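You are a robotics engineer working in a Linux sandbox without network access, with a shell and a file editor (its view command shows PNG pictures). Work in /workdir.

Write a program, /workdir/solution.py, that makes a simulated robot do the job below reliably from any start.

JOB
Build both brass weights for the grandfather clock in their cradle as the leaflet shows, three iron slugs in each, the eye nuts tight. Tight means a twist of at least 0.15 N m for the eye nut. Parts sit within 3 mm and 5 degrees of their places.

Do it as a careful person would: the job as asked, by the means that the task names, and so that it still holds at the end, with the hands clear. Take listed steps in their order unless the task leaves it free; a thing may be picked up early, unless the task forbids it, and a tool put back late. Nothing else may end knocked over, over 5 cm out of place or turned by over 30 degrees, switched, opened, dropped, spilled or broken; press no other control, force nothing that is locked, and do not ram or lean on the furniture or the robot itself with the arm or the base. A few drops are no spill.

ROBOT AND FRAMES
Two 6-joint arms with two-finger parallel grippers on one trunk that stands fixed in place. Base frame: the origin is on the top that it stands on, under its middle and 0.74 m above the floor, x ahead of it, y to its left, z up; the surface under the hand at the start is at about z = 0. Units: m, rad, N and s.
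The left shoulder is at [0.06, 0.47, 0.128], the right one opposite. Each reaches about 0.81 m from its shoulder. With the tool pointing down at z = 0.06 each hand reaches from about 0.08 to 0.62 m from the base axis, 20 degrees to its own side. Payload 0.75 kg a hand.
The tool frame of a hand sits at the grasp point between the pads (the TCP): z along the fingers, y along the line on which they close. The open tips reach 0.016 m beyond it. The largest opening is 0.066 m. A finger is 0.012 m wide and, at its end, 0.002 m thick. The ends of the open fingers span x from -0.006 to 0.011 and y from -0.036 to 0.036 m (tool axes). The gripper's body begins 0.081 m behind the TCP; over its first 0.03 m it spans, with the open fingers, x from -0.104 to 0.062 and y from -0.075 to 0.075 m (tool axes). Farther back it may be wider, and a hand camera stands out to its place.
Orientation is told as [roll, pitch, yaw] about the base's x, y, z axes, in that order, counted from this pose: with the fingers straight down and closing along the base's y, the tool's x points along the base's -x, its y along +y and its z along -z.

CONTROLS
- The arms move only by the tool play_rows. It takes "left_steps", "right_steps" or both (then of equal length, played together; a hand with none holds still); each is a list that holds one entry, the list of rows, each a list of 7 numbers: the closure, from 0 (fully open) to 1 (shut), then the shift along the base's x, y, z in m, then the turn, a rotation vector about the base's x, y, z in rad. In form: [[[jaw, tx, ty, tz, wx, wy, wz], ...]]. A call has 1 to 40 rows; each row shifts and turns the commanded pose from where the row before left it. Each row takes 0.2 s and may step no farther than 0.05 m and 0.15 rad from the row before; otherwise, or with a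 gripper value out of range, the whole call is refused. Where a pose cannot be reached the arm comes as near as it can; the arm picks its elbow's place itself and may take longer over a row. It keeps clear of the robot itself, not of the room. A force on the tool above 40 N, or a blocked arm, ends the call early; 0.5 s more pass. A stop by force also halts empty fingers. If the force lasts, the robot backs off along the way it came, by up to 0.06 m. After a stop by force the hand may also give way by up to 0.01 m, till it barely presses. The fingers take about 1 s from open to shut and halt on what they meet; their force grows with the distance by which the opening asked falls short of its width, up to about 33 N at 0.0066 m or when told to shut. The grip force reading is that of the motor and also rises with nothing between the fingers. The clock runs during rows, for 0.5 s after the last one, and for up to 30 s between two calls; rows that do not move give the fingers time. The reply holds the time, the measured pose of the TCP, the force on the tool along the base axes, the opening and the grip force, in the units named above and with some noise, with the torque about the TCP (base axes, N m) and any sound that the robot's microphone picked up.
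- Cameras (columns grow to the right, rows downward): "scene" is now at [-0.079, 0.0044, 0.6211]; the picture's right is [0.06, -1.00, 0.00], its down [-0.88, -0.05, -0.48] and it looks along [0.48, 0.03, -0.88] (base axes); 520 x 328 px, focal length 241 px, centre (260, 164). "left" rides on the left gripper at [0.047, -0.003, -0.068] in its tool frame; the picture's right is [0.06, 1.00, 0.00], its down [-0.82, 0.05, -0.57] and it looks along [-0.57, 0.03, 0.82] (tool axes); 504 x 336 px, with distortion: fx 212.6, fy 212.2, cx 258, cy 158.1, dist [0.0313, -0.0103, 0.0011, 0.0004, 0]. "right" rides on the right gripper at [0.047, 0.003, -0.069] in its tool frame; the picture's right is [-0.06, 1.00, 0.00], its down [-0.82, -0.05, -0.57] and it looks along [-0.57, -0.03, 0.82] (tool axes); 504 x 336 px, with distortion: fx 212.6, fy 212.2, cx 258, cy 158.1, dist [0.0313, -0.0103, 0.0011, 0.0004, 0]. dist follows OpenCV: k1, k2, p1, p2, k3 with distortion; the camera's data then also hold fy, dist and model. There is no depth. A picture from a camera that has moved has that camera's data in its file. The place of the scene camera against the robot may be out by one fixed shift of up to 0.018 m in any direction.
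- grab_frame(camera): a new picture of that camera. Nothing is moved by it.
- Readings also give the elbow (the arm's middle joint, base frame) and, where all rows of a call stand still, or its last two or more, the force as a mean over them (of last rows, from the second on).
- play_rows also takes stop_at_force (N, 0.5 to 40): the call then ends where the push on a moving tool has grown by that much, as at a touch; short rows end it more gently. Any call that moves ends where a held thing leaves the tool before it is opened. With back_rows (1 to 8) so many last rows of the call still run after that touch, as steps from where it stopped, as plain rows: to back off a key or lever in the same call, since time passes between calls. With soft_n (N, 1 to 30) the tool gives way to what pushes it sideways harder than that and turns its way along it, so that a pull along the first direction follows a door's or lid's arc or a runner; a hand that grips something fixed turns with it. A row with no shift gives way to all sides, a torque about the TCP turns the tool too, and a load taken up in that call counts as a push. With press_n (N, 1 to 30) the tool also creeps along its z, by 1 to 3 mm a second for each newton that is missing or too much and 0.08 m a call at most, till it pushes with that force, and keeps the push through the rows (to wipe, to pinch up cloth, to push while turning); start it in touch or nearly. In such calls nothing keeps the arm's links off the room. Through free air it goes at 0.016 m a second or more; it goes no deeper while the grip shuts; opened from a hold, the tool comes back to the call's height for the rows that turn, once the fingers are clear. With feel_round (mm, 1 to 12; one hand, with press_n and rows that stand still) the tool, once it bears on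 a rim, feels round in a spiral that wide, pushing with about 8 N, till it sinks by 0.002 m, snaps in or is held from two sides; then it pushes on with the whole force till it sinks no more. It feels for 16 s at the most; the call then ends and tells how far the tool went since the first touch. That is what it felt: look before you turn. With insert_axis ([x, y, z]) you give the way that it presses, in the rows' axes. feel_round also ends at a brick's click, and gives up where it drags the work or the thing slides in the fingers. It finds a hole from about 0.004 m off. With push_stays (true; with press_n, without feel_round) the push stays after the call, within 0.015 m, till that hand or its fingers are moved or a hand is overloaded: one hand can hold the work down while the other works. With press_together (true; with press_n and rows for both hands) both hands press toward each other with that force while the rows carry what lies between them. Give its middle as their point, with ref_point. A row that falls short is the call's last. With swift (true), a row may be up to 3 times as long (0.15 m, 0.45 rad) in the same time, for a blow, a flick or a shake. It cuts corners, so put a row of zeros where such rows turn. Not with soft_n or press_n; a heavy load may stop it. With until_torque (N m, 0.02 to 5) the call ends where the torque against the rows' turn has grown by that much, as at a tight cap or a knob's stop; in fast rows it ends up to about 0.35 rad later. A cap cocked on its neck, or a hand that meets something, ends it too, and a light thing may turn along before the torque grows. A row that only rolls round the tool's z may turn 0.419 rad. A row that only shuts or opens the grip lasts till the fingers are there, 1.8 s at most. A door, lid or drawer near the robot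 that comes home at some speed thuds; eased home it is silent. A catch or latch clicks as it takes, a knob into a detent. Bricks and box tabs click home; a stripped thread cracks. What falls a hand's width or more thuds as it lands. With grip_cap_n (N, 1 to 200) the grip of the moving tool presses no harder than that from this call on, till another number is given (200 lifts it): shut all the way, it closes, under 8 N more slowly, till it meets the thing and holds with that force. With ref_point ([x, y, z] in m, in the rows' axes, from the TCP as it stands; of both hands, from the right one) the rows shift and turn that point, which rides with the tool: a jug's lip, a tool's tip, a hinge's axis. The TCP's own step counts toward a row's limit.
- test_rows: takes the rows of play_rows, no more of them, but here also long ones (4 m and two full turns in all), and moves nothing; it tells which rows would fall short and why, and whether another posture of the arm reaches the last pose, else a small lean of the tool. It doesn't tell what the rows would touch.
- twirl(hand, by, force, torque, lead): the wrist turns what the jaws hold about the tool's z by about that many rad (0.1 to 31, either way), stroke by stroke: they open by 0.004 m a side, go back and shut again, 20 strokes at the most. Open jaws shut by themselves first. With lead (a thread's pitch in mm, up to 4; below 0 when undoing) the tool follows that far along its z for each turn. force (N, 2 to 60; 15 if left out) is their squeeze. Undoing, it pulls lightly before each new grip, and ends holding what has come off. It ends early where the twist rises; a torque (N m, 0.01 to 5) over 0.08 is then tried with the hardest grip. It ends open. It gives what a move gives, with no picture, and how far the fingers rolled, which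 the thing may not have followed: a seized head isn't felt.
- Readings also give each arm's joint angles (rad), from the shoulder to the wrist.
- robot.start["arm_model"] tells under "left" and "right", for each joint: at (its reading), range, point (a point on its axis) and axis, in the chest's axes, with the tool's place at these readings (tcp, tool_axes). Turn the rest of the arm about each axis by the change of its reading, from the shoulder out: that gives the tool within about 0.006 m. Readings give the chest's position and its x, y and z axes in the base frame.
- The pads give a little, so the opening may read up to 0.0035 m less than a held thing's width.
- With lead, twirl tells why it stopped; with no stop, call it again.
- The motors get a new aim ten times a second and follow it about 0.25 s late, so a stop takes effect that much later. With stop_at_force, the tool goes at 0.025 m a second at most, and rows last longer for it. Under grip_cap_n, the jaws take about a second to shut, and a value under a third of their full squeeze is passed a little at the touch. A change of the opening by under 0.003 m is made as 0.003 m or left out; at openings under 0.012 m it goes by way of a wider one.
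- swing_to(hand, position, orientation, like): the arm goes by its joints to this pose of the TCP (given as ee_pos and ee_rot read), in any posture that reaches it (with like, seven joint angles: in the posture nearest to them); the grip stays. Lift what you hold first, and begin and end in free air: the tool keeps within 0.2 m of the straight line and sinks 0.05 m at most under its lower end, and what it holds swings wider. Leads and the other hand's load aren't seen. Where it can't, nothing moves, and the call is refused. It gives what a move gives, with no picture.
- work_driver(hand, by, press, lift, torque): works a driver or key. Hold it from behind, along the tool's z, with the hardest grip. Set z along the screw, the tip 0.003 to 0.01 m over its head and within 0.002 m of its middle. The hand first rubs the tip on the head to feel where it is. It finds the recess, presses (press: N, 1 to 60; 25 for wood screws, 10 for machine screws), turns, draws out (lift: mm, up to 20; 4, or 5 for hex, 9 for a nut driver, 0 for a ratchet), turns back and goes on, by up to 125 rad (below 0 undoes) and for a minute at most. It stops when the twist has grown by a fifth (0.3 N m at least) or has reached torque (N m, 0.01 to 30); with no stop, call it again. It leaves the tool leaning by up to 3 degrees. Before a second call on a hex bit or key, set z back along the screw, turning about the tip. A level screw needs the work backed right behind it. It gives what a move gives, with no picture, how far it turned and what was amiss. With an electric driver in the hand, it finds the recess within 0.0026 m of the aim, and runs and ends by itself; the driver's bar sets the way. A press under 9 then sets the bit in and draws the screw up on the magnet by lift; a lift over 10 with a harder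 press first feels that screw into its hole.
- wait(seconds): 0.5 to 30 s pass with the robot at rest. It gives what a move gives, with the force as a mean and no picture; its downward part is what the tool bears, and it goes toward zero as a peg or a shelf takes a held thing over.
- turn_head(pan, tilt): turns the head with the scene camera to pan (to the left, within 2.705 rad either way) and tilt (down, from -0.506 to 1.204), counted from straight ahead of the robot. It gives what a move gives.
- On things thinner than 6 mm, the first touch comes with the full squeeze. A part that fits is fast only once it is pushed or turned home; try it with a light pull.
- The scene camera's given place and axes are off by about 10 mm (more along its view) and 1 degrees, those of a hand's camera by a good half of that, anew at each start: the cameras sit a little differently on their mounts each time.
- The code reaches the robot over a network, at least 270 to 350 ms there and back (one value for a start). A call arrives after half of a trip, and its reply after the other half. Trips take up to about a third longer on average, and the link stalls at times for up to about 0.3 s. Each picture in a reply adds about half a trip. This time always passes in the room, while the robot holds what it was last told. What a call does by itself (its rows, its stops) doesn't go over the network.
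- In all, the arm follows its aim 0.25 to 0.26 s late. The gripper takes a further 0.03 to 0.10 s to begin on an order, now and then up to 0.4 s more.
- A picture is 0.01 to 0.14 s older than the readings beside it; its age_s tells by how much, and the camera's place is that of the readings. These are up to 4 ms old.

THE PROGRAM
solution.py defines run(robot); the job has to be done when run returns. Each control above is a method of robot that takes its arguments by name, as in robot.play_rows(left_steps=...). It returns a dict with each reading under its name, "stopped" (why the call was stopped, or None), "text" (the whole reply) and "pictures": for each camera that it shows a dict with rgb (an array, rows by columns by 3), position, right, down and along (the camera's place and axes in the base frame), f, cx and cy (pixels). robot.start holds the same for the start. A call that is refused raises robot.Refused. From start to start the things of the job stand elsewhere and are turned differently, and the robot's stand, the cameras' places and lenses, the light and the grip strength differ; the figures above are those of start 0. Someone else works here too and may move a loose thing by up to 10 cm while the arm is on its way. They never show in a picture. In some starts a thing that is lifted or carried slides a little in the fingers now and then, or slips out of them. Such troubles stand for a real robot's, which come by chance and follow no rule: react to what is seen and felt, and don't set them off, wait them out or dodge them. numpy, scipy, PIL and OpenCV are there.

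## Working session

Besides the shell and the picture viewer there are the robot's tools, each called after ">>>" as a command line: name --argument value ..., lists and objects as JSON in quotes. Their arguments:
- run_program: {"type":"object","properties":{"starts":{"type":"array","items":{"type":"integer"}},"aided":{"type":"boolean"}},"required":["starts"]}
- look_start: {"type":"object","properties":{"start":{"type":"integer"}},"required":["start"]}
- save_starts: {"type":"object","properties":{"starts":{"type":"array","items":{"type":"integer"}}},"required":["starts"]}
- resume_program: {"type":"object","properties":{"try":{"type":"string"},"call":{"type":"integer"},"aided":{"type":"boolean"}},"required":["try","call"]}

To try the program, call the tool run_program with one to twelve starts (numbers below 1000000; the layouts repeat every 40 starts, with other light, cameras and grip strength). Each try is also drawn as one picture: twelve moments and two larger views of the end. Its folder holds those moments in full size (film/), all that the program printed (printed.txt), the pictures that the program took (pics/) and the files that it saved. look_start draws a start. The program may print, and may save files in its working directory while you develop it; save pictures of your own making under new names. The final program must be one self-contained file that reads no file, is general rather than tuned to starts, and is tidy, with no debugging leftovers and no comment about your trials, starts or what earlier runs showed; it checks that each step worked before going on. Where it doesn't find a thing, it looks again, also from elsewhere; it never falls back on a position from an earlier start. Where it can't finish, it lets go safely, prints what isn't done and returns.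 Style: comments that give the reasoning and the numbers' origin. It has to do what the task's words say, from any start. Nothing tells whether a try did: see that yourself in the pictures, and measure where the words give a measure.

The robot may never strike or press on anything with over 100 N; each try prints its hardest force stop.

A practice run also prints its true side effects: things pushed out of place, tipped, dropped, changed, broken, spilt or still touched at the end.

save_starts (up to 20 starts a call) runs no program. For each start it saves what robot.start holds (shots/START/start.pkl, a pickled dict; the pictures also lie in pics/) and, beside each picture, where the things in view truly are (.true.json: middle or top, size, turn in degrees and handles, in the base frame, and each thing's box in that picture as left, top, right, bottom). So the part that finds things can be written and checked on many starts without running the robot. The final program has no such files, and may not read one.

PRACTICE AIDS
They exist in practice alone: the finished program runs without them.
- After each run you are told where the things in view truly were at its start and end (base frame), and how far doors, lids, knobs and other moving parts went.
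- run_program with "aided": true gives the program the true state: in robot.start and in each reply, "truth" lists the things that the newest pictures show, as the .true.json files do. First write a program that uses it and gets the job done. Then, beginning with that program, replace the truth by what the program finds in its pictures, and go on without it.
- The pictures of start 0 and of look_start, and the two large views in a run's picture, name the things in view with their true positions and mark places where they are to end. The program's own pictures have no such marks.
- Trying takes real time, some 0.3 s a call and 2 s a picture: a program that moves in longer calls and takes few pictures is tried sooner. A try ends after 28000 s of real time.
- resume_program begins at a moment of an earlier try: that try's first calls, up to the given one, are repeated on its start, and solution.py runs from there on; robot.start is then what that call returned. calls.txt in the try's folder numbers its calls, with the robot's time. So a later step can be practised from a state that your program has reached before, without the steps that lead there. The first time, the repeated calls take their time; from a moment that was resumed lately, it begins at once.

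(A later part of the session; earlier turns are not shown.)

```bash
cd /workdir; grep -n "joint angles" dev/*.py | cut -c1-260; sed -n '/^class Mock/,/^if __name__/p' dev/mock.py | head -60 | cut -c1-250
```

```text
dev/an1.py:25:            P=l[2]; a,b,g=chroma(P['rgb']); q=np.array(l[3][side+'_joint angles'])[IDX]
dev/an5.py:6:    P=l[2];q=np.array(l[3]['right_joint angles'])[IDX]
dev/an7.py:5:    cam=l[1];P=l[2];q=np.array(l[3][cam+'_joint angles'])[IDX]
dev/an7.py:9:ql=np.array(L['own_shut'][3]['left_joint angles'])[IDX]+OFF['left']
dev/an7.py:12:    l=L[n]; q=np.array(l[3]['left_joint angles'])[IDX]+OFF['left']; p,R=fk('left',q); ps=pose(l); print(R.T@(ps[0]-p))
dev/base1.py:29:        print(tag,k,l['clock'],'p',l[k+'_ee_pos'],'r',l[k+'_ee_rot'],'F',l[k+'_ft_force'],'T',l[k+'_wrist_torque'],'o',l[k+'_opening'],l[k+'_gripper_force'],'q',l[k+'_joint angles'],l['stopped'],extra)
dev/base2.py:33:    def q(s): return ik(s.side,np.array(s.last[s.side+'_ee_pos']),rpy2R(s.last[s.side+'_ee_rot']),np.array(s.last[s.side+'_joint angles'])[IDX])
dev/base3.py:45:        s.last=s.r.swing_to(hand=s.side,position=p.tolist(),orientation=Rot.from_matrix(R@R0).as_euler('xyz').tolist(),like=s.last[s.side+'_joint angles']); s.note('sync')
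dev/base3.py:47:    def qr(s): return ik(s.side,np.array(s.last[s.side+'_ee_pos']),rpy2R(s.last[s.side+'_ee_rot']),np.array(s.last[s.side+'_joint angles'])[IDX])
dev/base4.py:44:    def qr(s): return ik(s.side,np.array(s.last[s.side+'_ee_pos']),rpy2R(s.last[s.side+'_ee_rot']),np.array(s.last[s.side+'_joint angles'])[IDX])
dev/base5.py:15:        Arm.reply=s.robot.swing_to(hand=s.side,position=list(s.get('ee_pos')),orientation=list(s.get('ee_rot')),like=list(s.get('joint angles'))) if (a:=s.read) is not None else None
dev/exp_step.py:7:        out.append((tag,a.command.copy(),a.read,a.reading('joint angles'),a.reading('ft_force')))
dev/kin_old.py:74:    """Elbow, wrist, TCP and tool axes for joint angles of shape (..., 6)."""
dev/mock.py:28:            r[k+'_ee_pos']=p.copy(); r[k+'_ee_rot']=Rotation.from_matrix(R@FINGERS_DOWN).as_euler('xyz'); r[k+'_opening']=s.op[k]; r[k+'_joint angles']=np.insert(inverse(p-s.sh[k],R),2,0); r[k+'_wrist_torque']=[0,0,s.tq]
class Mock:
    class Refused(Exception): pass
    def __init__(s,n):
        s.fix,s.parts=layout(n); s.sh={'left':np.array([.06,.47,.128]),'right':np.array([.06,-.47,.128])}
        s.pose={'left':(np.array([.31,.17,.25]),attitude(0.,0.)),'right':(np.array([.33,-.11,.22]),attitude(0.,0.))}
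        s.op={'left':.066,'right':.066}; s.held={'left':None,'right':None}; s.clock=0; s.n=0; s.tq=0.12; s.turns={}; s.worst=(1,None)
        ax=np.array([[0,1,0],[-.82,0,-.57],[-.57,0,.82]]).T; u,_,v=np.linalg.svd(ax); s.mount=(np.array([.047,0,-.0685]),u@v)
        s.start=s.reply(); s.start['pictures']={k:s.pic(k) for k in s.pose}
    def reply(s,stop=None):
        r={'stopped':stop,'clock':s.clock,'text':''}
        for k,(p,R) in s.pose.items():
            r[k+'_ee_pos']=p.copy(); r[k+'_ee_rot']=Rotation.from_matrix(R@FINGERS_DOWN).as_euler('xyz'); r[k+'_opening']=s.op[k]; r[k+'_joint angles']=np.insert(inverse(p-s.sh[k],R),2,0); r[k+'_wrist_torque']=[0,0,s.tq]
        return r
    def swing_to(s,**k): return s.reply()
    def pic(s,k):
        p,R=s.pose[k]; eye=p+R@s.mount[0]; A=R@s.mount[1]; m=np.zeros((336*2,504*2,3),np.uint8)
        u,v=np.meshgrid((np.arange(0,1008,4)+1.5-.5)/2,(np.arange(0,672,4)+1.5-.5)/2); d=np.dstack([(u-258)/212.6,(v-158)/212.6,u*0+1])@A.T
        g=eye-d*(eye[2]/np.minimum(d[...,2:],-1e-6)); c=s.fix[0].p
        tab=(g[...,0]>-.2)&(g[...,0]<c[0]+.45)&(np.abs(g[...,1])<.7)
        m[:]=np.kron(np.where(tab[...,None],np.uint8([101,125,101]),np.uint8([190,180,170])),np.ones((4,4,1),np.uint8))
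        P=[(mat,C) for t in s.fix+s.parts for mat,C in t.pieces()]
        def key(x):
            mat,C=x; c=C.mean(0); return -(round(norm((c-eye)[:2])/.03)*1.0)+{'wood':-100,'hole':-99,'steel':0.0,'iron':.1}.get(mat,.2 if c[2]>.04 else -.05)+c[2]*.1
        for mat,C in sorted(P,key=key):
            L=(C-eye)@A
            if L[:,2].max()<.02: continue
            uv=L[:,:2]/np.maximum(L[:,2:],.005)*212.6+[258,158]
            cv2.fillConvexPoly(m,np.int32(np.clip(cv2.convexHull(np.float32(uv))*2+.5,-2e4,2e4)*16),COL[mat],cv2.LINE_8,4)
        m=cv2.GaussianBlur(cv2.resize(m,(504,336),interpolation=cv2.INTER_AREA),(0,0),.6); m[250:,:130]=20; m[250:,380:]=20
        return dict(rgb=m,position=eye,right=A[:,0],down=A[:,1],along=A[:,2],f=212.6,fy=212.6,cx=258,cy=158)
    def grab_frame(s,camera): s.clock+=.6; s.n+=1; return {'pictures':{camera:s.pic(camera)}}
    def play_rows(s,**kw):
        k='left' if 'left_steps' in kw else 'right'; rows=kw[k+'_steps'][0]; s.clock+=.9+.2*len(rows); s.n+=1
        assert 1<=len(rows)<=40
        for r in rows:
            r=np.array(r); assert np.isfinite(r).all() and norm(r[1:4])<=.05 and 0<=r[0]<=1,r
            p,R=s.pose[k]; assert norm(r[4:])<=.15 or (norm(r[4:])<.419 and abs(unit(r[4:])@R[:,2])>.999),r
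            want=(1-r[0])*.066; h=s.held[k]
            if h and want>s.op[k]: s.held[k]=h=None; s.tq=.12
            if not h and want<s.op[k]:
                s.op[k]=want
                for t in s.parts:
                    tip=p+.005*R[:,2]; a=np.clip((tip-t.p)@t.R[:,2],0,t.height); ring=t.kind=='nut' and t.p[2]>.1 and a>.03; w=.004 if ring else WIDTH[t.kind]
                    if t.kind=='nut' and want>0 and want<.002 and norm(t.along(RING_MIDDLE)[:2]-p[:2])<.06: s.dragged=t
                    elif norm(t.along(a)-tip)<.012 and want<w and (t.p[2]<.05 or t.kind=='nut'): s.held[k]=h=(t,t.seen_from(p,R),ring); s.op[k]=w; break
            if not h: s.op[k]=want
            p2,R2=p+r[1:4],from_rotvec(r[4:])@R; s.pose[k]=p2,R2
            if getattr(s,'dragged',None) and want<.002 and p[2]<.02 and norm(r[1:3])>.003:
                s.dragged.p=s.dragged.p+r[1:4]*[1,1,0]
            if h and not h[2]: t=h[1].carried_by(p2,R2); h[0].p,h[0].R=t.p,t.R
            if h and h[2]:
                a=r[4:]@R[:,2]; s.turns[h[0]]=n=s.turns.get(h[0],0)+a; s.tq=.12+max(0,n-37.7)*.42; h[0].p[2]=.182-min(n,37.7)/6283
                if s.tq>.32 and 'until_torque' in kw: return s.reply('torque')
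            H=hand_spheres(s.op[k]); g=gaps(p2+H[:,:3]@R2.T,H[:,3],solids_of([t for t in s.fix+s.parts if norm(t.middle-p2)>.1 and norm(t.middle-p2)<.4])+[TABLE])[FINGER_SPHERES:].min()
            if g<s.worst[0]: s.worst=(round(g,4),s.n)
        return s.reply()
if __name__=='__main__':
```

```bash
cd /workdir; ls; cat dev/mock.py; cat mk.sh; wc -l src/*
```

```text
__pycache__
bak
dev
mk.sh
pics
runs
shots
solution.py
src
start0
tools_truth.py
# kinematic mock with painted pictures, for logic tests only
exec(open('dev/load.py').read())
sys.path.insert(0,'.'); from tools_truth import things as tt
import os,traceback
def layout(s):
    T=[true_thing(t) for t in tt(s)]
    for d in glob.glob('runs/0[2-9][6-9]_start*')+glob.glob('runs/0[3-9]*_start*'):
        if int(d.split('start')[1])%40==s and os.path.exists(d+'/log.pkl') and sum(t.kind in WEIGHT for t in T)<14:
            U=[true_thing(t) for t in truths(pickle.load(open(d+'/log.pkl','rb'))['pics'][:24])]
            if len(U)>len(T): T=U
    b=[t for t in T if t.kind=='board']
    if not b: return None
    c=b[0].p-[.11,.28,0]; c=np.r_[np.round((c[0]-.03)/.05)*.05+.03,np.round((c[1]-.03)/.05)*.05+.03,0]
    lf=[t for t in T if t.kind=='leaflet'] or [Thing('leaflet',c+[.29,0,0])]
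    return [Thing('cradle',c),b[0],lf[0]],[t for t in T if t.kind in WEIGHT]
COL={'brass':(200,160,50),'iron':(60,62,64),'steel':(200,200,205),'wood':(125,90,66),'hole':(25,18,12),'paper':(230,230,230)}
class Mock:
    class Refused(Exception): pass
    def __init__(s,n):
        s.fix,s.parts=layout(n); s.sh={'left':np.array([.06,.47,.128]),'right':np.array([.06,-.47,.128])}
        s.pose={'left':(np.array([.31,.17,.25]),attitude(0.,0.)),'right':(np.array([.33,-.11,.22]),attitude(0.,0.))}
        s.op={'left':.066,'right':.066}; s.held={'left':None,'right':None}; s.clock=0; s.n=0; s.tq=0.12; s.turns={}; s.worst=(1,None)
        ax=np.array([[0,1,0],[-.82,0,-.57],[-.57,0,.82]]).T; u,_,v=np.linalg.svd(ax); s.mount=(np.array([.047,0,-.0685]),u@v)
        s.start=s.reply(); s.start['pictures']={k:s.pic(k) for k in s.pose}
    def reply(s,stop=None):
        r={'stopped':stop,'clock':s.clock,'text':''}
        for k,(p,R) in s.pose.items():
            r[k+'_ee_pos']=p.copy(); r[k+'_ee_rot']=Rotation.from_matrix(R@FINGERS_DOWN).as_euler('xyz'); r[k+'_opening']=s.op[k]; r[k+'_joint angles']=np.insert(inverse(p-s.sh[k],R),2,0); r[k+'_wrist_torque']=[0,0,s.tq]
        return r
    def swing_to(s,**k): return s.reply()
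    def pic(s,k):
        p,R=s.pose[k]; eye=p+R@s.mount[0]; A=R@s.mount[1]; m=np.zeros((336*2,504*2,3),np.uint8)
        u,v=np.meshgrid((np.arange(0,1008,4)+1.5-.5)/2,(np.arange(0,672,4)+1.5-.5)/2); d=np.dstack([(u-258)/212.6,(v-158)/212.6,u*0+1])@A.T
        g=eye-d*(eye[2]/np.minimum(d[...,2:],-1e-6)); c=s.fix[0].p
        tab=(g[...,0]>-.2)&(g[...,0]<c[0]+.45)&(np.abs(g[...,1])<.7)
        m[:]=np.kron(np.where(tab[...,None],np.uint8([101,125,101]),np.uint8([190,180,170])),np.ones((4,4,1),np.uint8))
        P=[(mat,C) for t in s.fix+s.parts for mat,C in t.pieces()]
        def key(x):
            mat,C=x; c=C.mean(0); return -(round(norm((c-eye)[:2])/.03)*1.0)+{'wood':-100,'hole':-99,'steel':0.0,'iron':.1}.get(mat,.2 if c[2]>.04 else -.05)+c[2]*.1
        for mat,C in sorted(P,key=key):
            L=(C-eye)@A
            if L[:,2].max()<.02: continue
            uv=L[:,:2]/np.maximum(L[:,2:],.005)*212.6+[258,158]
            cv2.fillConvexPoly(m,np.int32(np.clip(cv2.convexHull(np.float32(uv))*2+.5,-2e4,2e4)*16),COL[mat],cv2.LINE_8,4)
        m=cv2.GaussianBlur(cv2.resize(m,(504,336),interpolation=cv2.INTER_AREA),(0,0),.6); m[250:,:130]=20; m[250:,380:]=20
        return dict(rgb=m,position=eye,right=A[:,0],down=A[:,1],along=A[:,2],f=212.6,fy=212.6,cx=258,cy=158)
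    def grab_frame(s,camera): s.clock+=.6; s.n+=1; return {'pictures':{camera:s.pic(camera)}}
    def play_rows(s,**kw):
        k='left' if 'left_steps' in kw else 'right'; rows=kw[k+'_steps'][0]; s.clock+=.9+.2*len(rows); s.n+=1
        assert 1<=len(rows)<=40
        for r in rows:
            r=np.array(r); assert np.isfinite(r).all() and norm(r[1:4])<=.05 and 0<=r[0]<=1,r
            p,R=s.pose[k]; assert norm(r[4:])<=.15 or (norm(r[4:])<.419 and abs(unit(r[4:])@R[:,2])>.999),r
            want=(1-r[0])*.066; h=s.held[k]
            if h and want>s.op[k]: s.held[k]=h=None; s.tq=.12
            if not h and want<s.op[k]:
                s.op[k]=want
                for t in s.parts:
                    tip=p+.005*R[:,2]; a=np.clip((tip-t.p)@t.R[:,2],0,t.height); ring=t.kind=='nut' and t.p[2]>.1 and a>.03; w=.004 if ring else WIDTH[t.kind]
                    if t.kind=='nut' and want>0 and want<.002 and norm(t.along(RING_MIDDLE)[:2]-p[:2])<.06: s.dragged=t
                    elif norm(t.along(a)-tip)<.012 and want<w and (t.p[2]<.05 or t.kind=='nut'): s.held[k]=h=(t,t.seen_from(p,R),ring); s.op[k]=w; break
            if not h: s.op[k]=want
            p2,R2=p+r[1:4],from_rotvec(r[4:])@R; s.pose[k]=p2,R2
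            if getattr(s,'dragged',None) and want<.002 and p[2]<.02 and norm(r[1:3])>.003:
                s.dragged.p=s.dragged.p+r[1:4]*[1,1,0]
            if h and not h[2]: t=h[1].carried_by(p2,R2); h[0].p,h[0].R=t.p,t.R
            if h and h[2]:
                a=r[4:]@R[:,2]; s.turns[h[0]]=n=s.turns.get(h[0],0)+a; s.tq=.12+max(0,n-37.7)*.42; h[0].p[2]=.182-min(n,37.7)/6283
                if s.tq>.32 and 'until_torque' in kw: return s.reply('torque')
            H=hand_spheres(s.op[k]); g=gaps(p2+H[:,:3]@R2.T,H[:,3],solids_of([t for t in s.fix+s.parts if norm(t.middle-p2)>.1 and norm(t.middle-p2)<.4])+[TABLE])[FINGER_SPHERES:].min()
            if g<s.worst[0]: s.worst=(round(g,4),s.n)
        return s.reply()
if __name__=='__main__':
    UNCARRIED=0; FRICTION=FRICTION*0
    for k in WEIGHT: WEIGHT[k]=0
    if os.environ.get('FAST'):
        def survey(self):
            for a in self.arms:
                a.swing([PARK]); a.lens=Lens([self.robot.pic(a.side)]); a.lens.free[:]=True; a.lens.free[245:,:135]=False; a.lens.free[245:,375:]=False
            c=self.robot.fix[0].p; g=GRID
            self.scene=Scene([t.copy() for t in self.robot.fix],[t.copy() for t in self.robot.parts],(g[...,0]>-.2)&(g[...,0]<c[0]+.45)&(np.abs(g[...,1])<.7))
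        Job.survey=survey
    for name in ('relay','drag','search','set_aside'):
        def wrapf(f,name=name):
            def g(self,*a):
                r=f(self,*a); print(' ',name,getattr(a[0],'kind','') if a else '',r,end=';'); return r
            return g
        setattr(Job,name,wrapf(getattr(Job,name)))
    for n in map(int,sys.argv[1:]):
        if layout(n) is None or len(layout(n)[1])<14: print(n,'incomplete'); continue
        t0=time.time(); m=Mock(n); print('layout',n,end=' ')
        try: run(m)
        except Exception: traceback.print_exc()
        off=max(min(norm((t.p-m.fix[0].p-[0,y,0])[:2]) for y in(-.06,.06)) for t in m.parts)
        print('  clock',int(m.clock),'calls',m.n,'cpu',int(time.time()-t0),'off %.4f'%off,'worst',m.worst,flush=True)
#!/bin/bash
# mk.sh [dev] [extra python]
cd /workdir; cat src/*.py > solution.py
if [ "$1" = dev ]; then cat dev/hooks.py >> solution.py; echo "$2" >> solution.py; fi
python -m py_compile solution.py && wc -l solution.py
   122 src/10_kin.py
   196 src/20_shapes.py
   271 src/30_arm.py
   180 src/40_view.py
   375 src/50_find.py
   335 src/60_plan.py
   675 src/70_job.py
  2154 total
```

```bash
cd /workdir; sed -i "s/np.insert(inverse(p-s.sh\[k\],R),2,0)/np.insert(inverse(p-s.sh[k],R)*(np.array([-1,1,1,-1,1,-1]) if k=='left' else 1),2,0)/" dev/mock.py; grep -n "joint angles" src/*.py; cat dev/pmock.py; ./mk.sh; (OMP_NUM_THREADS=1 timeout 500 python dev/pmock.py 4 6 13 2>&1 | tail -20) & (OMP_NUM_THREADS=1 timeout 500 python dev/pmock.py 25 35 38 2>&1 | tail -20); wait
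```

```text
src/10_kin.py:79:    """Elbow, wrist, TCP and tool axes, seen from the shoulder, for joint angles
src/30_arm.py:25:    """One arm. Poses and joint angles are the true ones unless named 'read'."""
src/30_arm.py:48:        fine, coarse = inverse(self.reading("ee_pos") - self.shoulder, R), np.delete(self.reading("joint angles"), 2)
src/30_arm.py:103:                like=self.reading("joint angles").tolist())
src/30_arm.py:128:        """Pass through these joint angles, one a row. Each command leads its
src/60_plan.py:69:    """Room between spheres and an arm at these joint angles."""
src/60_plan.py:76:    """Room round an arm at joint angles q, with the other arm at any of 'others'."""
src/60_plan.py:320:        may go on to the joint angles 'others' meanwhile."""
src/70_job.py:45:        """Swing to these joint angles if there is a free way. Gives whether there was."""
src/70_job.py:488:        """The arm and its joint angles with the fingertips astride the top of the
# planning-only mock: perfect arms, no pictures
exec(open('dev/load.py').read())
sys.path.insert(0,'.'); from tools_truth import things as tt
import os,traceback
src=open('dev/mock.py').read(); exec(src[src.index('def layout'):src.index("if __name__")])
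UNCARRIED=(0,0); FRICTION=FRICTION*0
for k in WEIGHT: WEIGHT[k]=0
def survey(self):
    for a in self.arms: a.swing([PARK])
    c=self.robot.fix[0].p; g=GRID
    self.scene=Scene([t.copy() for t in self.robot.fix],[t.copy() for t in self.robot.parts],(g[...,0]>-.2)&(g[...,0]<c[0]+.45)&(np.abs(g[...,1])<.7))
Job.survey=survey
class V:
    def shows(s,*a): return False
Job.view=lambda j,a:V()
Job.locate=lambda *a,**k:None
Job.measure=lambda j,a,v,r=():r
find_seated=lambda v,k,p:Thing(k,p)
def search(j):
    j.scene.loose=[t.copy() for t in j.robot.parts if gaps(t.middle[None],np.zeros(1),j.scene.cradle.solids()[:1])[0]>0.004 and t.p[2]<0.028]; j.scene.doubtful=[]
Job.search=search
boss_yaw=lambda v,t:RANDOM.uniform(-.78,.78)
Job.tighten_=Job.tighten
def tighten(j,i):
    arm,lo=j.screwing_pose(i,j.slack_nuts[i]); j.park(arm.other); p,R=arm.pose(lo); j.go(arm,lo-0.04/norm((p-arm.shoulder)[:2])*np.eye(6)[1]); _print('tilt %.0f'%np.degrees(np.arccos(-R[2,2])),end=';'); del j.slack_nuts[i]
Job.tighten=tighten
if hasattr(Job,'inspect'): Job.inspect=lambda j:None
Mock.pic=lambda s,k:(lambda p,R:dict(position=p+R@s.mount[0],**dict(zip(('right','down','along'),(R@s.mount[1]).T))))(*s.pose[k])
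NOWAY=[0]
_r=Scene.route
def route(s,a,g):
    w=_r(s,a,g); NOWAY[0]+=w is None; return w
Scene.route=route
MOST_SETBACKS=4
for name in ('relay','drag'):
    def wrapf(f,name=name):
        def g(self,*a):
            r=f(self,*a)
            if r: print('%s %s@%d'%(name[0],a[0].kind[:3],min(self.scene.steps)),end=';')
            return r
        return g
    setattr(Job,name,wrapf(getattr(Job,name)))
Job.report=lambda j:print(' ->',j.scene.steps,end='')
_print=print
def print(*a,**k):
    k.setdefault('end',' | '); _print(*[str(x).replace('Trying again, as ','T:') for x in a],**k)
if __name__=='__main__':
  for n in map(int,sys.argv[1:]):
    if layout(n) is None or len(layout(n)[1])<14: _print(n,'incomplete'); continue
    t0=time.time(); m=Mock(n); print('L',n,end=' '); NOWAY[0]=0
    try: run(m)
    except Exception: _print(traceback.format_exc()[-200:])
    _print('  clock',int(m.clock),'cpu',int(time.time()-t0),'noway',NOWAY[0],'worst',m.worst[0],flush=True)
2154 solution.py
L 25 d nut@0;r nut@0;r nut@0;T:the shell needs another grip. | tilt 0;tilt 6; -> [7, 7]  clock 1065 cpu 20 noway 1 worst 0.0151
L 35 d nut@0;r nut@0;r she@4;tilt 4;r nut@6;tilt 0; -> [7, 7]  clock 1065 cpu 14 noway 0 worst 0.0147
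L 38 r top@0;d nut@0;r nut@0;tilt 0;tilt 6; -> [7, 7]  clock 1039 cpu 13 noway 0 worst 0.0096
L 4 r slu@0;tilt 8;tilt 0; -> [7, 7]  clock 981 cpu 11 noway 0 worst 0.0123
L 6 tilt 0;tilt 6; -> [7, 7]  clock 966 cpu 10 noway 0 worst 0.0086
/workdir/dev/pmock.py:25: RuntimeWarning: invalid value encountered in arccos
  arm,lo=j.screwing_pose(i,j.slack_nuts[i]); j.park(arm.other); p,R=arm.pose(lo); j.go(arm,lo-0.04/norm((p-arm.shoulder)[:2])*np.eye(6)[1]); _print('tilt %.0f'%np.degrees(np.arccos(-R[2,2])),end=';'); del j.slack_nuts[i]
L 13 d nut@0;r nut@0;r slu@2;r slu@3;d nut@6;r nut@6;tilt nan;r nut@6;tilt 0; -> [7, 7]  clock 1173 cpu 40 noway 0 worst 0.013
```

```bash
cd /workdir; cat src/70_job.py | sed -n 1,340p
```

```text
# ------------------------------------------------------------------- the job
# Poses (x, y, z, azimuth, tilt) from which the left hand photographs the table;
# the right hand takes their mirror images. In this order the arm stays above
# all that can stand on the table, and the wrist turns enough to show its errors.
SURVEY = [(0.25, 0.2, 0.24, -120, 30), (0.15, 0.55, 0.33, -105, -15), (0.55, 0.35, 0.33, -150, -30),
          (0.15, 0.1, 0.28, 120, -45), (0.35, 0.3, 0.33, -165, -45), (0.2, 0.15, 0.28, -150, -45),
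          (0.25, 0.35, 0.28, -105, -45), (0.1, 0.05, 0.24, -15, -15), (0.3, 0.25, 0.33, 90, 0),
          (0.6, 0.4, 0.33, 120, -45), (0.35, 0.3, 0.33, 75, -15), (0.35, 0.3, 0.33, 45, 15)]
SEARCH_SPOTS = np.array([(x, y, 0) for x, ys in ((-0.02, (-0.2, 0.2)), (0.25, (-0.5, -0.25, 0, 0.25, 0.5)),
                                                 (0.5, (-0.45, -0.15, 0.15, 0.45))) for y in ys])
# How high a part's foot is when it meets the socket, the rod or the slugs.
ENTRY = {"spindle": CRADLE_TOP, "slug": ROD_TIP, "shell": 0.159, "top": ROD_TIP, "nut": ROD_TIP}
# From what height above its place a part is only pressed gently, and from what
# height it may be let go. The fingertips that hold a top may meet the shell's rim
# first, from where it drops in. A nut that is not well on the rod would fall off.
LANDING = {"top": (0.006, 0.0075), "nut": (0.004, 0.0016)}
NUT_START = 0.182  # the foot of a nut whose countersink rests on the rod
THIN_WALL_GRIP = 15  # N, for the shells
# The twist that is put on a nut beyond the wrist's friction (N m): twice what
# the job asks, and short of the 0.45 at which the eye prises the fingers open.
TIGHT = 0.3
MOST_SETBACKS = 12  # in a row
MOST_ATTEMPTS = 90  # in all; the job takes 16 if every part lies handy


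class Job:
    def __init__(self, robot):
        self.robot, self.scene = robot, None
        self.arms = left, right = [Arm(robot, side) for side in ("left", "right")]
        left.other, right.other = right, left
        self.slack_nuts = {}  # those that are on a rod but not yet tight, by weight
        self.last_seen = np.zeros(3)  # where a search for missing parts begins
        self.setbacks = 0  # since the last part went on
        self.failures = Trouble, robot.Refused, ValueError  # the last where a fit or a plan breaks down

    def varied(self, scores):
        """Scores with some chance in them after a setback, so that a retry goes
        about it in another way."""
        return scores * (1 - min(0.3 * self.setbacks, 0.8) * RANDOM.random(np.shape(scores)))

    # Moving and looking.
    def reach(self, arm, goal):
        """Swing to these joint angles if there is a free way. Gives whether there was."""
        arm.leave()
        if not arm.held:
            arm.jaw = 0.0
        way = self.scene.route(arm, goal)
        if way:
            arm.swing(way)
        return bool(way)

    def go(self, arm, goal):
        if not self.reach(arm, goal):
            raise Trouble(f"the {arm.side} arm finds no free way")

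    def park(self, arm):
        if joint_distance(arm.q, PARK) > 0.15:
            self.go(arm, PARK)

    def view(self, arm):
        """A picture in which what the fingers and the other arm hide is marked."""
        view = View(arm, *arm.photograph())
        own, other = (np.c_[a.spheres(a.q, hand_spheres(float(a.reading("opening"))))] for a in (arm, arm.other))
        view.screens = np.vstack([own[:FINGER_SPHERES * (arm.jaw > 0)], other])
        return view

    def observe(self, arm, viewpoints, count=1, apart=np.pi):
        """Take pictures from the best of these viewpoints that are near at hand.
        Their azimuths are spread out, modulo the angle 'apart'."""
        (q, azimuth, score), views = viewpoints, []
        for _ in range(count + 3):
            if len(views) == count or score.max(initial=0) <= 0:
                break
            best = self.varied(score / (1 + 0.15 * joint_distance(q, arm.q))).argmax()
            if self.reach(arm, q[best]):
                views.append(self.view(arm))
                score = score * ramp(np.abs(wrap(azimuth - azimuth[best], apart)), 0, apart / max(count, 3))
            else:
                score = score * (joint_distance(q, q[best]) > 0.5)
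        return views

    # Knowing where the parts are.
    def survey(self):
        """Photograph the table, calibrate the arms on it and find all on it."""
        for arm in self.arms:
            arm.swing([arm.q - 0.2 * np.eye(6)[1], PARK])  # up by the shoulder first
        shots = []
        for turned in (0, 12):
            for arm, mirror in zip(self.arms, (1, -1)):
                for x, y, z, azimuth, tilt in SURVEY:
                    q = arm.joints(np.array([x, mirror * y, z]), attitude(rad(mirror * azimuth), rad(tilt)))
                    arm.swing([np.clip(q + rad(turned) * np.eye(6)[5], Q_LOW, Q_HIGH)])
                    shots.append((arm, *arm.photograph()))
                arm.swing([PARK])
                arm.lens = Lens([picture for taker, picture, _ in shots if taker is arm])
            views = [View(*shot) for shot in shots]
            agreement = align_landmarks(views, self.arms)
            fixtures = find_fixtures(views)
            if fixtures and agreement > 0.6:
                table = find_table(views)
                parts = find_parts(views, table, fixtures)
                calibrate(views, fixtures, parts)
                # The views agree better now, so all that does not simply stand is found anew.
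                parts = [part for part in parts if part.R[2, 2] > 0.9999 and part.kind != "nut"]
                parts += find_parts(views, table, fixtures + parts)
                self.scene = Scene(fixtures, parts, table)
                return
        raise Trouble("the cradle and what stands round it were not found")

    def lose(self, part):
        """Forget a part, and keep clear of where it may be until it is found."""
        self.scene.loose = [other for other in self.scene.loose if other is not part]
        self.last_seen = part.p * [1, 1, 0]
        self.scene.doubtful.append(post(*part.p[:2], 0.13, part.height))

    def gone(self, views):
        """The loose parts in whose place the pictures show bare table."""
        def bare(view, part):
            core = part.pieces()[0][1].mean(0) + 0.004 * np.vstack([np.eye(3), -np.eye(3)])
            return view.shows(core[0], 0.45) and view.looks("table", view.project(core)).mean() > 0.8

        return [part for part in self.scene.loose if any(bare(view, part) for view in views)]

    def search(self):
        """Look for missing parts: in their own place if they were lost above it,
        then from where the last one was lost outward."""
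        scene = self.scene
        for index in (0, 1):
            kind = STEPS[min(scene.steps[index], len(STEPS) - 1)][0]
            near = norm(self.last_seen - scene.seat(index)) < 0.04 or self.setbacks > 1
            if near and kind in scene.missing() and scene.steps[index] == min(scene.steps):
                self.examine(index)
        for part in scene.surplus():  # one of them was taken for what it is not
            self.lose(part)
        for spot in [self.last_seen] + sorted(SEARCH_SPOTS, key=lambda spot: norm(spot - self.last_seen)):
            if not scene.missing():
                break
            arm = self.arms[int(spot[1] < 0)]
            self.park(arm.other)
            views = self.observe(arm, scene.viewpoints(arm, spot[None], (50, 65, 80), (0.3, 0.35)), 3, 2 * np.pi)
            follow_board(views, scene.board, scene.cradle)  # a falling part may have struck it
            scene.loose = [part for part in scene.loose if part not in self.gone(views)]
            found = find_parts(views, scene.table, scene.things(), scene.fixtures[:2])
            scene.loose += [self.handier(part) for part in found if part.kind in scene.missing()]
        if scene.missing():
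            self.last_seen = SEARCH_SPOTS[np.argmax(norm(SEARCH_SPOTS - self.last_seen, axis=1))] / 2
            raise Trouble(f"nowhere to be seen: {', '.join(scene.missing())}")
        scene.doubtful = []

    def handier(self, part):
        """Either end of a lying slug or shell may become its top. Gives the part
        with that end as its top from which the fingers get at it better."""
        if part.kind not in ("slug", "shell") or part.R[2, 2] > 0.15:
            return part
        ends = part, Thing(part.kind, part.along(part.height), part.R @ turn(0, np.pi))
        return max(ends, key=lambda end: max(self.scene.grip_scores(arm, end)[:-2].max() for arm in self.arms))

    def locate(self, view, part, least, turns=(0,)):
        """Refine a loose part's place, starting from these turns of it, and make
        sure that nothing has gone. The part counts as gone if its share of
        support is under 'least'. The fit may raise it a little, as the camera's
        height is only known to a millimetre."""
        spread, guesses = (0.02, 0.02, 0.0004, 0, 0, 0 if part.upright and part.kind != "nut" else 0.5), []
        for R in turn(2, turns):
            for reaches in ((14, 8, 4, 2, 2), (6, 4, 2, 2)):
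                guesses.append(part.carried_by(part.middle - R @ part.middle, R))
                fit([view], guesses[-1:], reaches, spread, pointing=0.0003)
        seen = max(guesses, key=lambda guess: support([view], guess)[0])
        share = support([view], seen)[1]
        if share >= 0.45:
            part.p[:2], part.R = seen.p[:2], seen.R
        lost = [other for other in self.gone([view]) if other is not part] + [part] * int(share < least)
        for thing in lost:
            self.lose(thing)
        if lost:
            raise Trouble(f"a {lost[0].kind} is not where it was")

    def look_at(self, arm, part):
        self.park(arm.other)
        points = np.array([part.along(0.01), part.along(0.7 * part.height)])
        for view in self.observe(arm, self.scene.viewpoints(arm, points, (35, 50, 65), (0.17, 0.21, 0.26), [part])):
            # A part that stands in a shadow shows poorly; a search has then just found it.
            self.locate(view, part, max(0.45 - 0.15 * self.setbacks, 0), SPINS[::3] if part.kind == "nut" else (0,))

    # Handling parts.
    def pick(self, arm, part, rate):
        """Take a part off the table. 'rate' turns the scores of its grips there
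        into scores for the whole way that it is to go."""
        scene = self.scene
        self.look_at(arm, part)
        rating = rate(scene.grip_scores(arm, part))
        if rating.max() <= 0:
            raise Trouble(f"a {part.kind} cannot be reached after all")
        grip = np.unravel_index(self.varied(rating).argmax(), rating.shape)
        p, R = (array[grip] for array in grip_poses(part))
        rise = scene.columns(arm, part, p, R)[1]
        self.go(arm, arm.joints(p + rise * UP, R))
        arm.way_out = p[2] + rise
        view = self.view(arm)
        if part.kind != "spindle" and view.shows(part.along(0.8 * part.height)):
            self.locate(view, part, least=0)
            p, R = (array[grip] for array in grip_poses(part))
        if pre_opening(part.kind) < FULL_OPENING:
            arm.set_opening(pre_opening(part.kind))
        arm.settle(p + (rise - 0.006) * UP, R, 0.0015)
        left = arm.lower(p, R)
        if left > 0.004:
            self.lose(part)
            raise Trouble(f"the fingers met something on their way to a {part.kind}")
        before = arm.pose()
        arm.set_opening(0, grip_cap_n=THIN_WALL_GRIP if part.kind == "shell" else 200)
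        # The pads draw the part into the plane midway between them.
        held = part.seen_from(*before)
        gripped = held.along(GRIPS[part.kind][grip[0]][1]) * [1, 0, 1]
        held.R = from_rotvec(np.cross(held.R[:, 2], unit(held.R[:, 2] * [1, 0, 1]))) @ held.R
        held.p = gripped - held.R[:, 2] * GRIPS[part.kind][grip[0]][1]
        arm.held = held
        scene.loose.remove(part)
        self.check_hold(arm)
        arm.leave()
        self.check_hold(arm)

    def holds(self, arm):
        """The pads give by up to 0.0035 m."""
        width = WIDTH[arm.held.kind]
        return max(width - 0.006, EMPTY) < arm.reading("opening") < width + 0.003

    def check_hold(self, arm):
        if not self.holds(arm):
            raise Trouble(f"the {arm.held.kind} is not between the fingers")

    def release(self, arm):
        """Let go, rise and open wide. Gives the part as it was left."""
        part, arm.held = arm.held.carried_by(*arm.pose()), None
        arm.set_opening(pre_opening(part.kind), grip_cap_n=200)
        arm.leave()
        if arm.jaw > 0:
            arm.set_opening(FULL_OPENING)
        return part

    def measure(self, arm, views, references=()):
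        """Find how the held part lies in the fingers, and where the references
        are against it."""
        p, R = arm.pose()
        views = views + [self.view(arm)]
        share, part, references = fit_held(views, arm.held, p, R, references)
        if share < 0.3:
            raise Trouble(f"the {part.kind} in the hand cannot be made out")
        arm.held = part.seen_from(p, R)
        return references

    def placing(self, arm, placed, spins, beneath=()):
        """The best of these turns about its axis for bringing the held part to
        a pose: the score, the turn, and the rise above the tool's pose there."""
        p, R = carrying_poses(arm.held, placed.p, placed.R @ turn(2, spins))
        score, rise = self.scene.columns(arm, placed, p, R, beneath)
        best = self.varied(score / (1 + 0.05 * joint_distance(np.nan_to_num(arm.joints(p, R)), arm.q))).argmax()
        return score[best], spins[best], rise[best]

    def carry(self, arm, placed, spins, beneath=()):
        """Bring the held part above a pose, by the best turn about its axis to
        which there is a way. Gives that turn, or None."""
        for _ in range(min(len(spins), 3)):
            score, spin, rise = self.placing(arm, placed, spins, beneath)
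            p, R = carrying_poses(arm.held, placed.p, placed.R @ turn(2, spin))
            if score > 0 and self.reach(arm, arm.joints(p + rise * UP, R)):
                self.check_hold(arm)
                arm.way_out = p[2] + rise
                return spin
            spins = spins[np.abs(wrap(spins - spin)) > 0.7]
        return None

    def find_boss(self, arm, index):
        """Hold a spindle up for the other camera, which sees the square boss
        under the disc from the side. Its outline tells the yaw."""
        scene = self.scene
        for height in (0.17, 0.13, 0.09, 0.05):
            q = arm.joints(*carrying_poses(arm.held, scene.seat(index, height), turn(2, SPINS)))
            room = room_round(arm, np.nan_to_num(q), arm.in_tool(), scene.obstacles(), [arm.other.q])
            score = np.minimum(range_left(q) / 0.2, ramp(room, 0.01, 0.03)) - 0.1 * np.abs(np.nan_to_num(q[:, 3]))
            if score.max() > 0.5:
                break
        self.go(arm, q[self.varied(score / (1 + 0.1 * joint_distance(np.nan_to_num(q), arm.q))).argmax()])
        boss = arm.held.carried_by(*arm.pose()).along(0.007)
        viewpoints = scene.viewpoints(arm.other, boss[None], (0, 6, 12), (0.15, 0.18, 0.22))
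        views = self.observe(arm.other, viewpoints, 4, np.pi / 2)
        self.measure(arm, views)
        spindle = arm.held.carried_by(*arm.pose())
        spindle.R = spindle.R @ turn(2, boss_yaw(views, spindle))
        spindle.yaw_known = True
        arm.held = spindle.seen_from(*arm.pose())

    def put_on(self, arm, index):
        """Add the held part to a weight."""
        scene, (kind, height) = self.scene, STEPS[self.scene.steps[index]]
        if kind == "spindle" and not arm.held.yaw_known:
            self.find_boss(arm, index)
        height = NUT_START if kind == "nut" else height
        yaws = bearing(scene.cradle.R[:, 0]) + SPINS[::9 if kind == "spindle" else 1]
        beneath, target = scene.beneath(index), scene.seat(index, height)
        self.park(arm.other)
        yaw = self.carry(arm, Thing(kind, target), yaws, beneath)
        if yaw is None:
            self.set_aside(arm)
            raise Trouble(f"the {kind} needs another grip")
        p, R = carrying_poses(arm.held, target, turn(2, yaw))
        # The other camera looks along the line on which the fingers close, so
        # that it sees what the hand's own camera cannot judge.
        part = arm.held.carried_by(*arm.pose())
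        watched = CRADLE_TOP if kind == "spindle" else height + 0.7 * part.height
        points = np.array([part.along(0.01), scene.seat(index, watched)])
        q, azimuth, score = scene.viewpoints(
            arm.other, points, (12, 22, 32, 42), np.array([0.16, 0.19, 0.23, 0.28]) + 0.3 * np.ptp(points[:, 2]),
            beneath + [scene.cradle], arm.joints(np.array([p, (p + arm.pose()[0]) / 2]), R))
        score = score * (0.3 + np.abs(heading(azimuth) @ R[:, 1]))
        views = self.observe(arm.other, (q, azimuth, score), 1 if kind in ("slug", "shell") else 2)
        seen = self.measure(arm, views, [scene.cradle] + scene.stacks[index])[-1]
        shift = (seen.along(ENTRY[kind]) - beneath[0].along(ENTRY[kind])) * [1, 1, 0]
        if kind == "spindle" and norm(shift) > 0.003:  # the cradle is fixed, so it was seen wrong
            shift = np.zeros(3)
        if self.placing(arm, Thing(kind, target + shift), np.array([yaw]), beneath)[0] <= -0.2:
            raise Trouble(f"the {kind} has slid too far in the fingers")
        gently, slack = LANDING.get(kind, (0.002, 0.0035))
        # A boss that is 0.002 m or 4 degrees off stays on the socket's rim. Pressing
        # swivels the rod in the fingers, so after three tries it is measured anew.
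        for twist, trust in ((0, 1), (5, 0), (-5, 0.5)):
            p, R = carrying_poses(arm.held, target + trust * shift, turn(2, yaw + rad(twist)))
            arm.settle(p + (ENTRY[kind] + 0.012 - height) * UP, R)
            left = arm.lower(p, R, [ENTRY[kind] - height], gently)
            self.check_hold(arm)
            if kind != "spindle" or left < 0.008:
                break
        else:
            arm.held.yaw_known = False
        if left > slack + 0.0003 * min(self.setbacks, 3):
            raise Trouble(f"the {kind} stuck {1000 * left:.0f} mm above its place")
        part = self.release(arm)
        if not (self.accept(index, [self.view(taker) for taker in self.arms]) or self.examine(index)):
```

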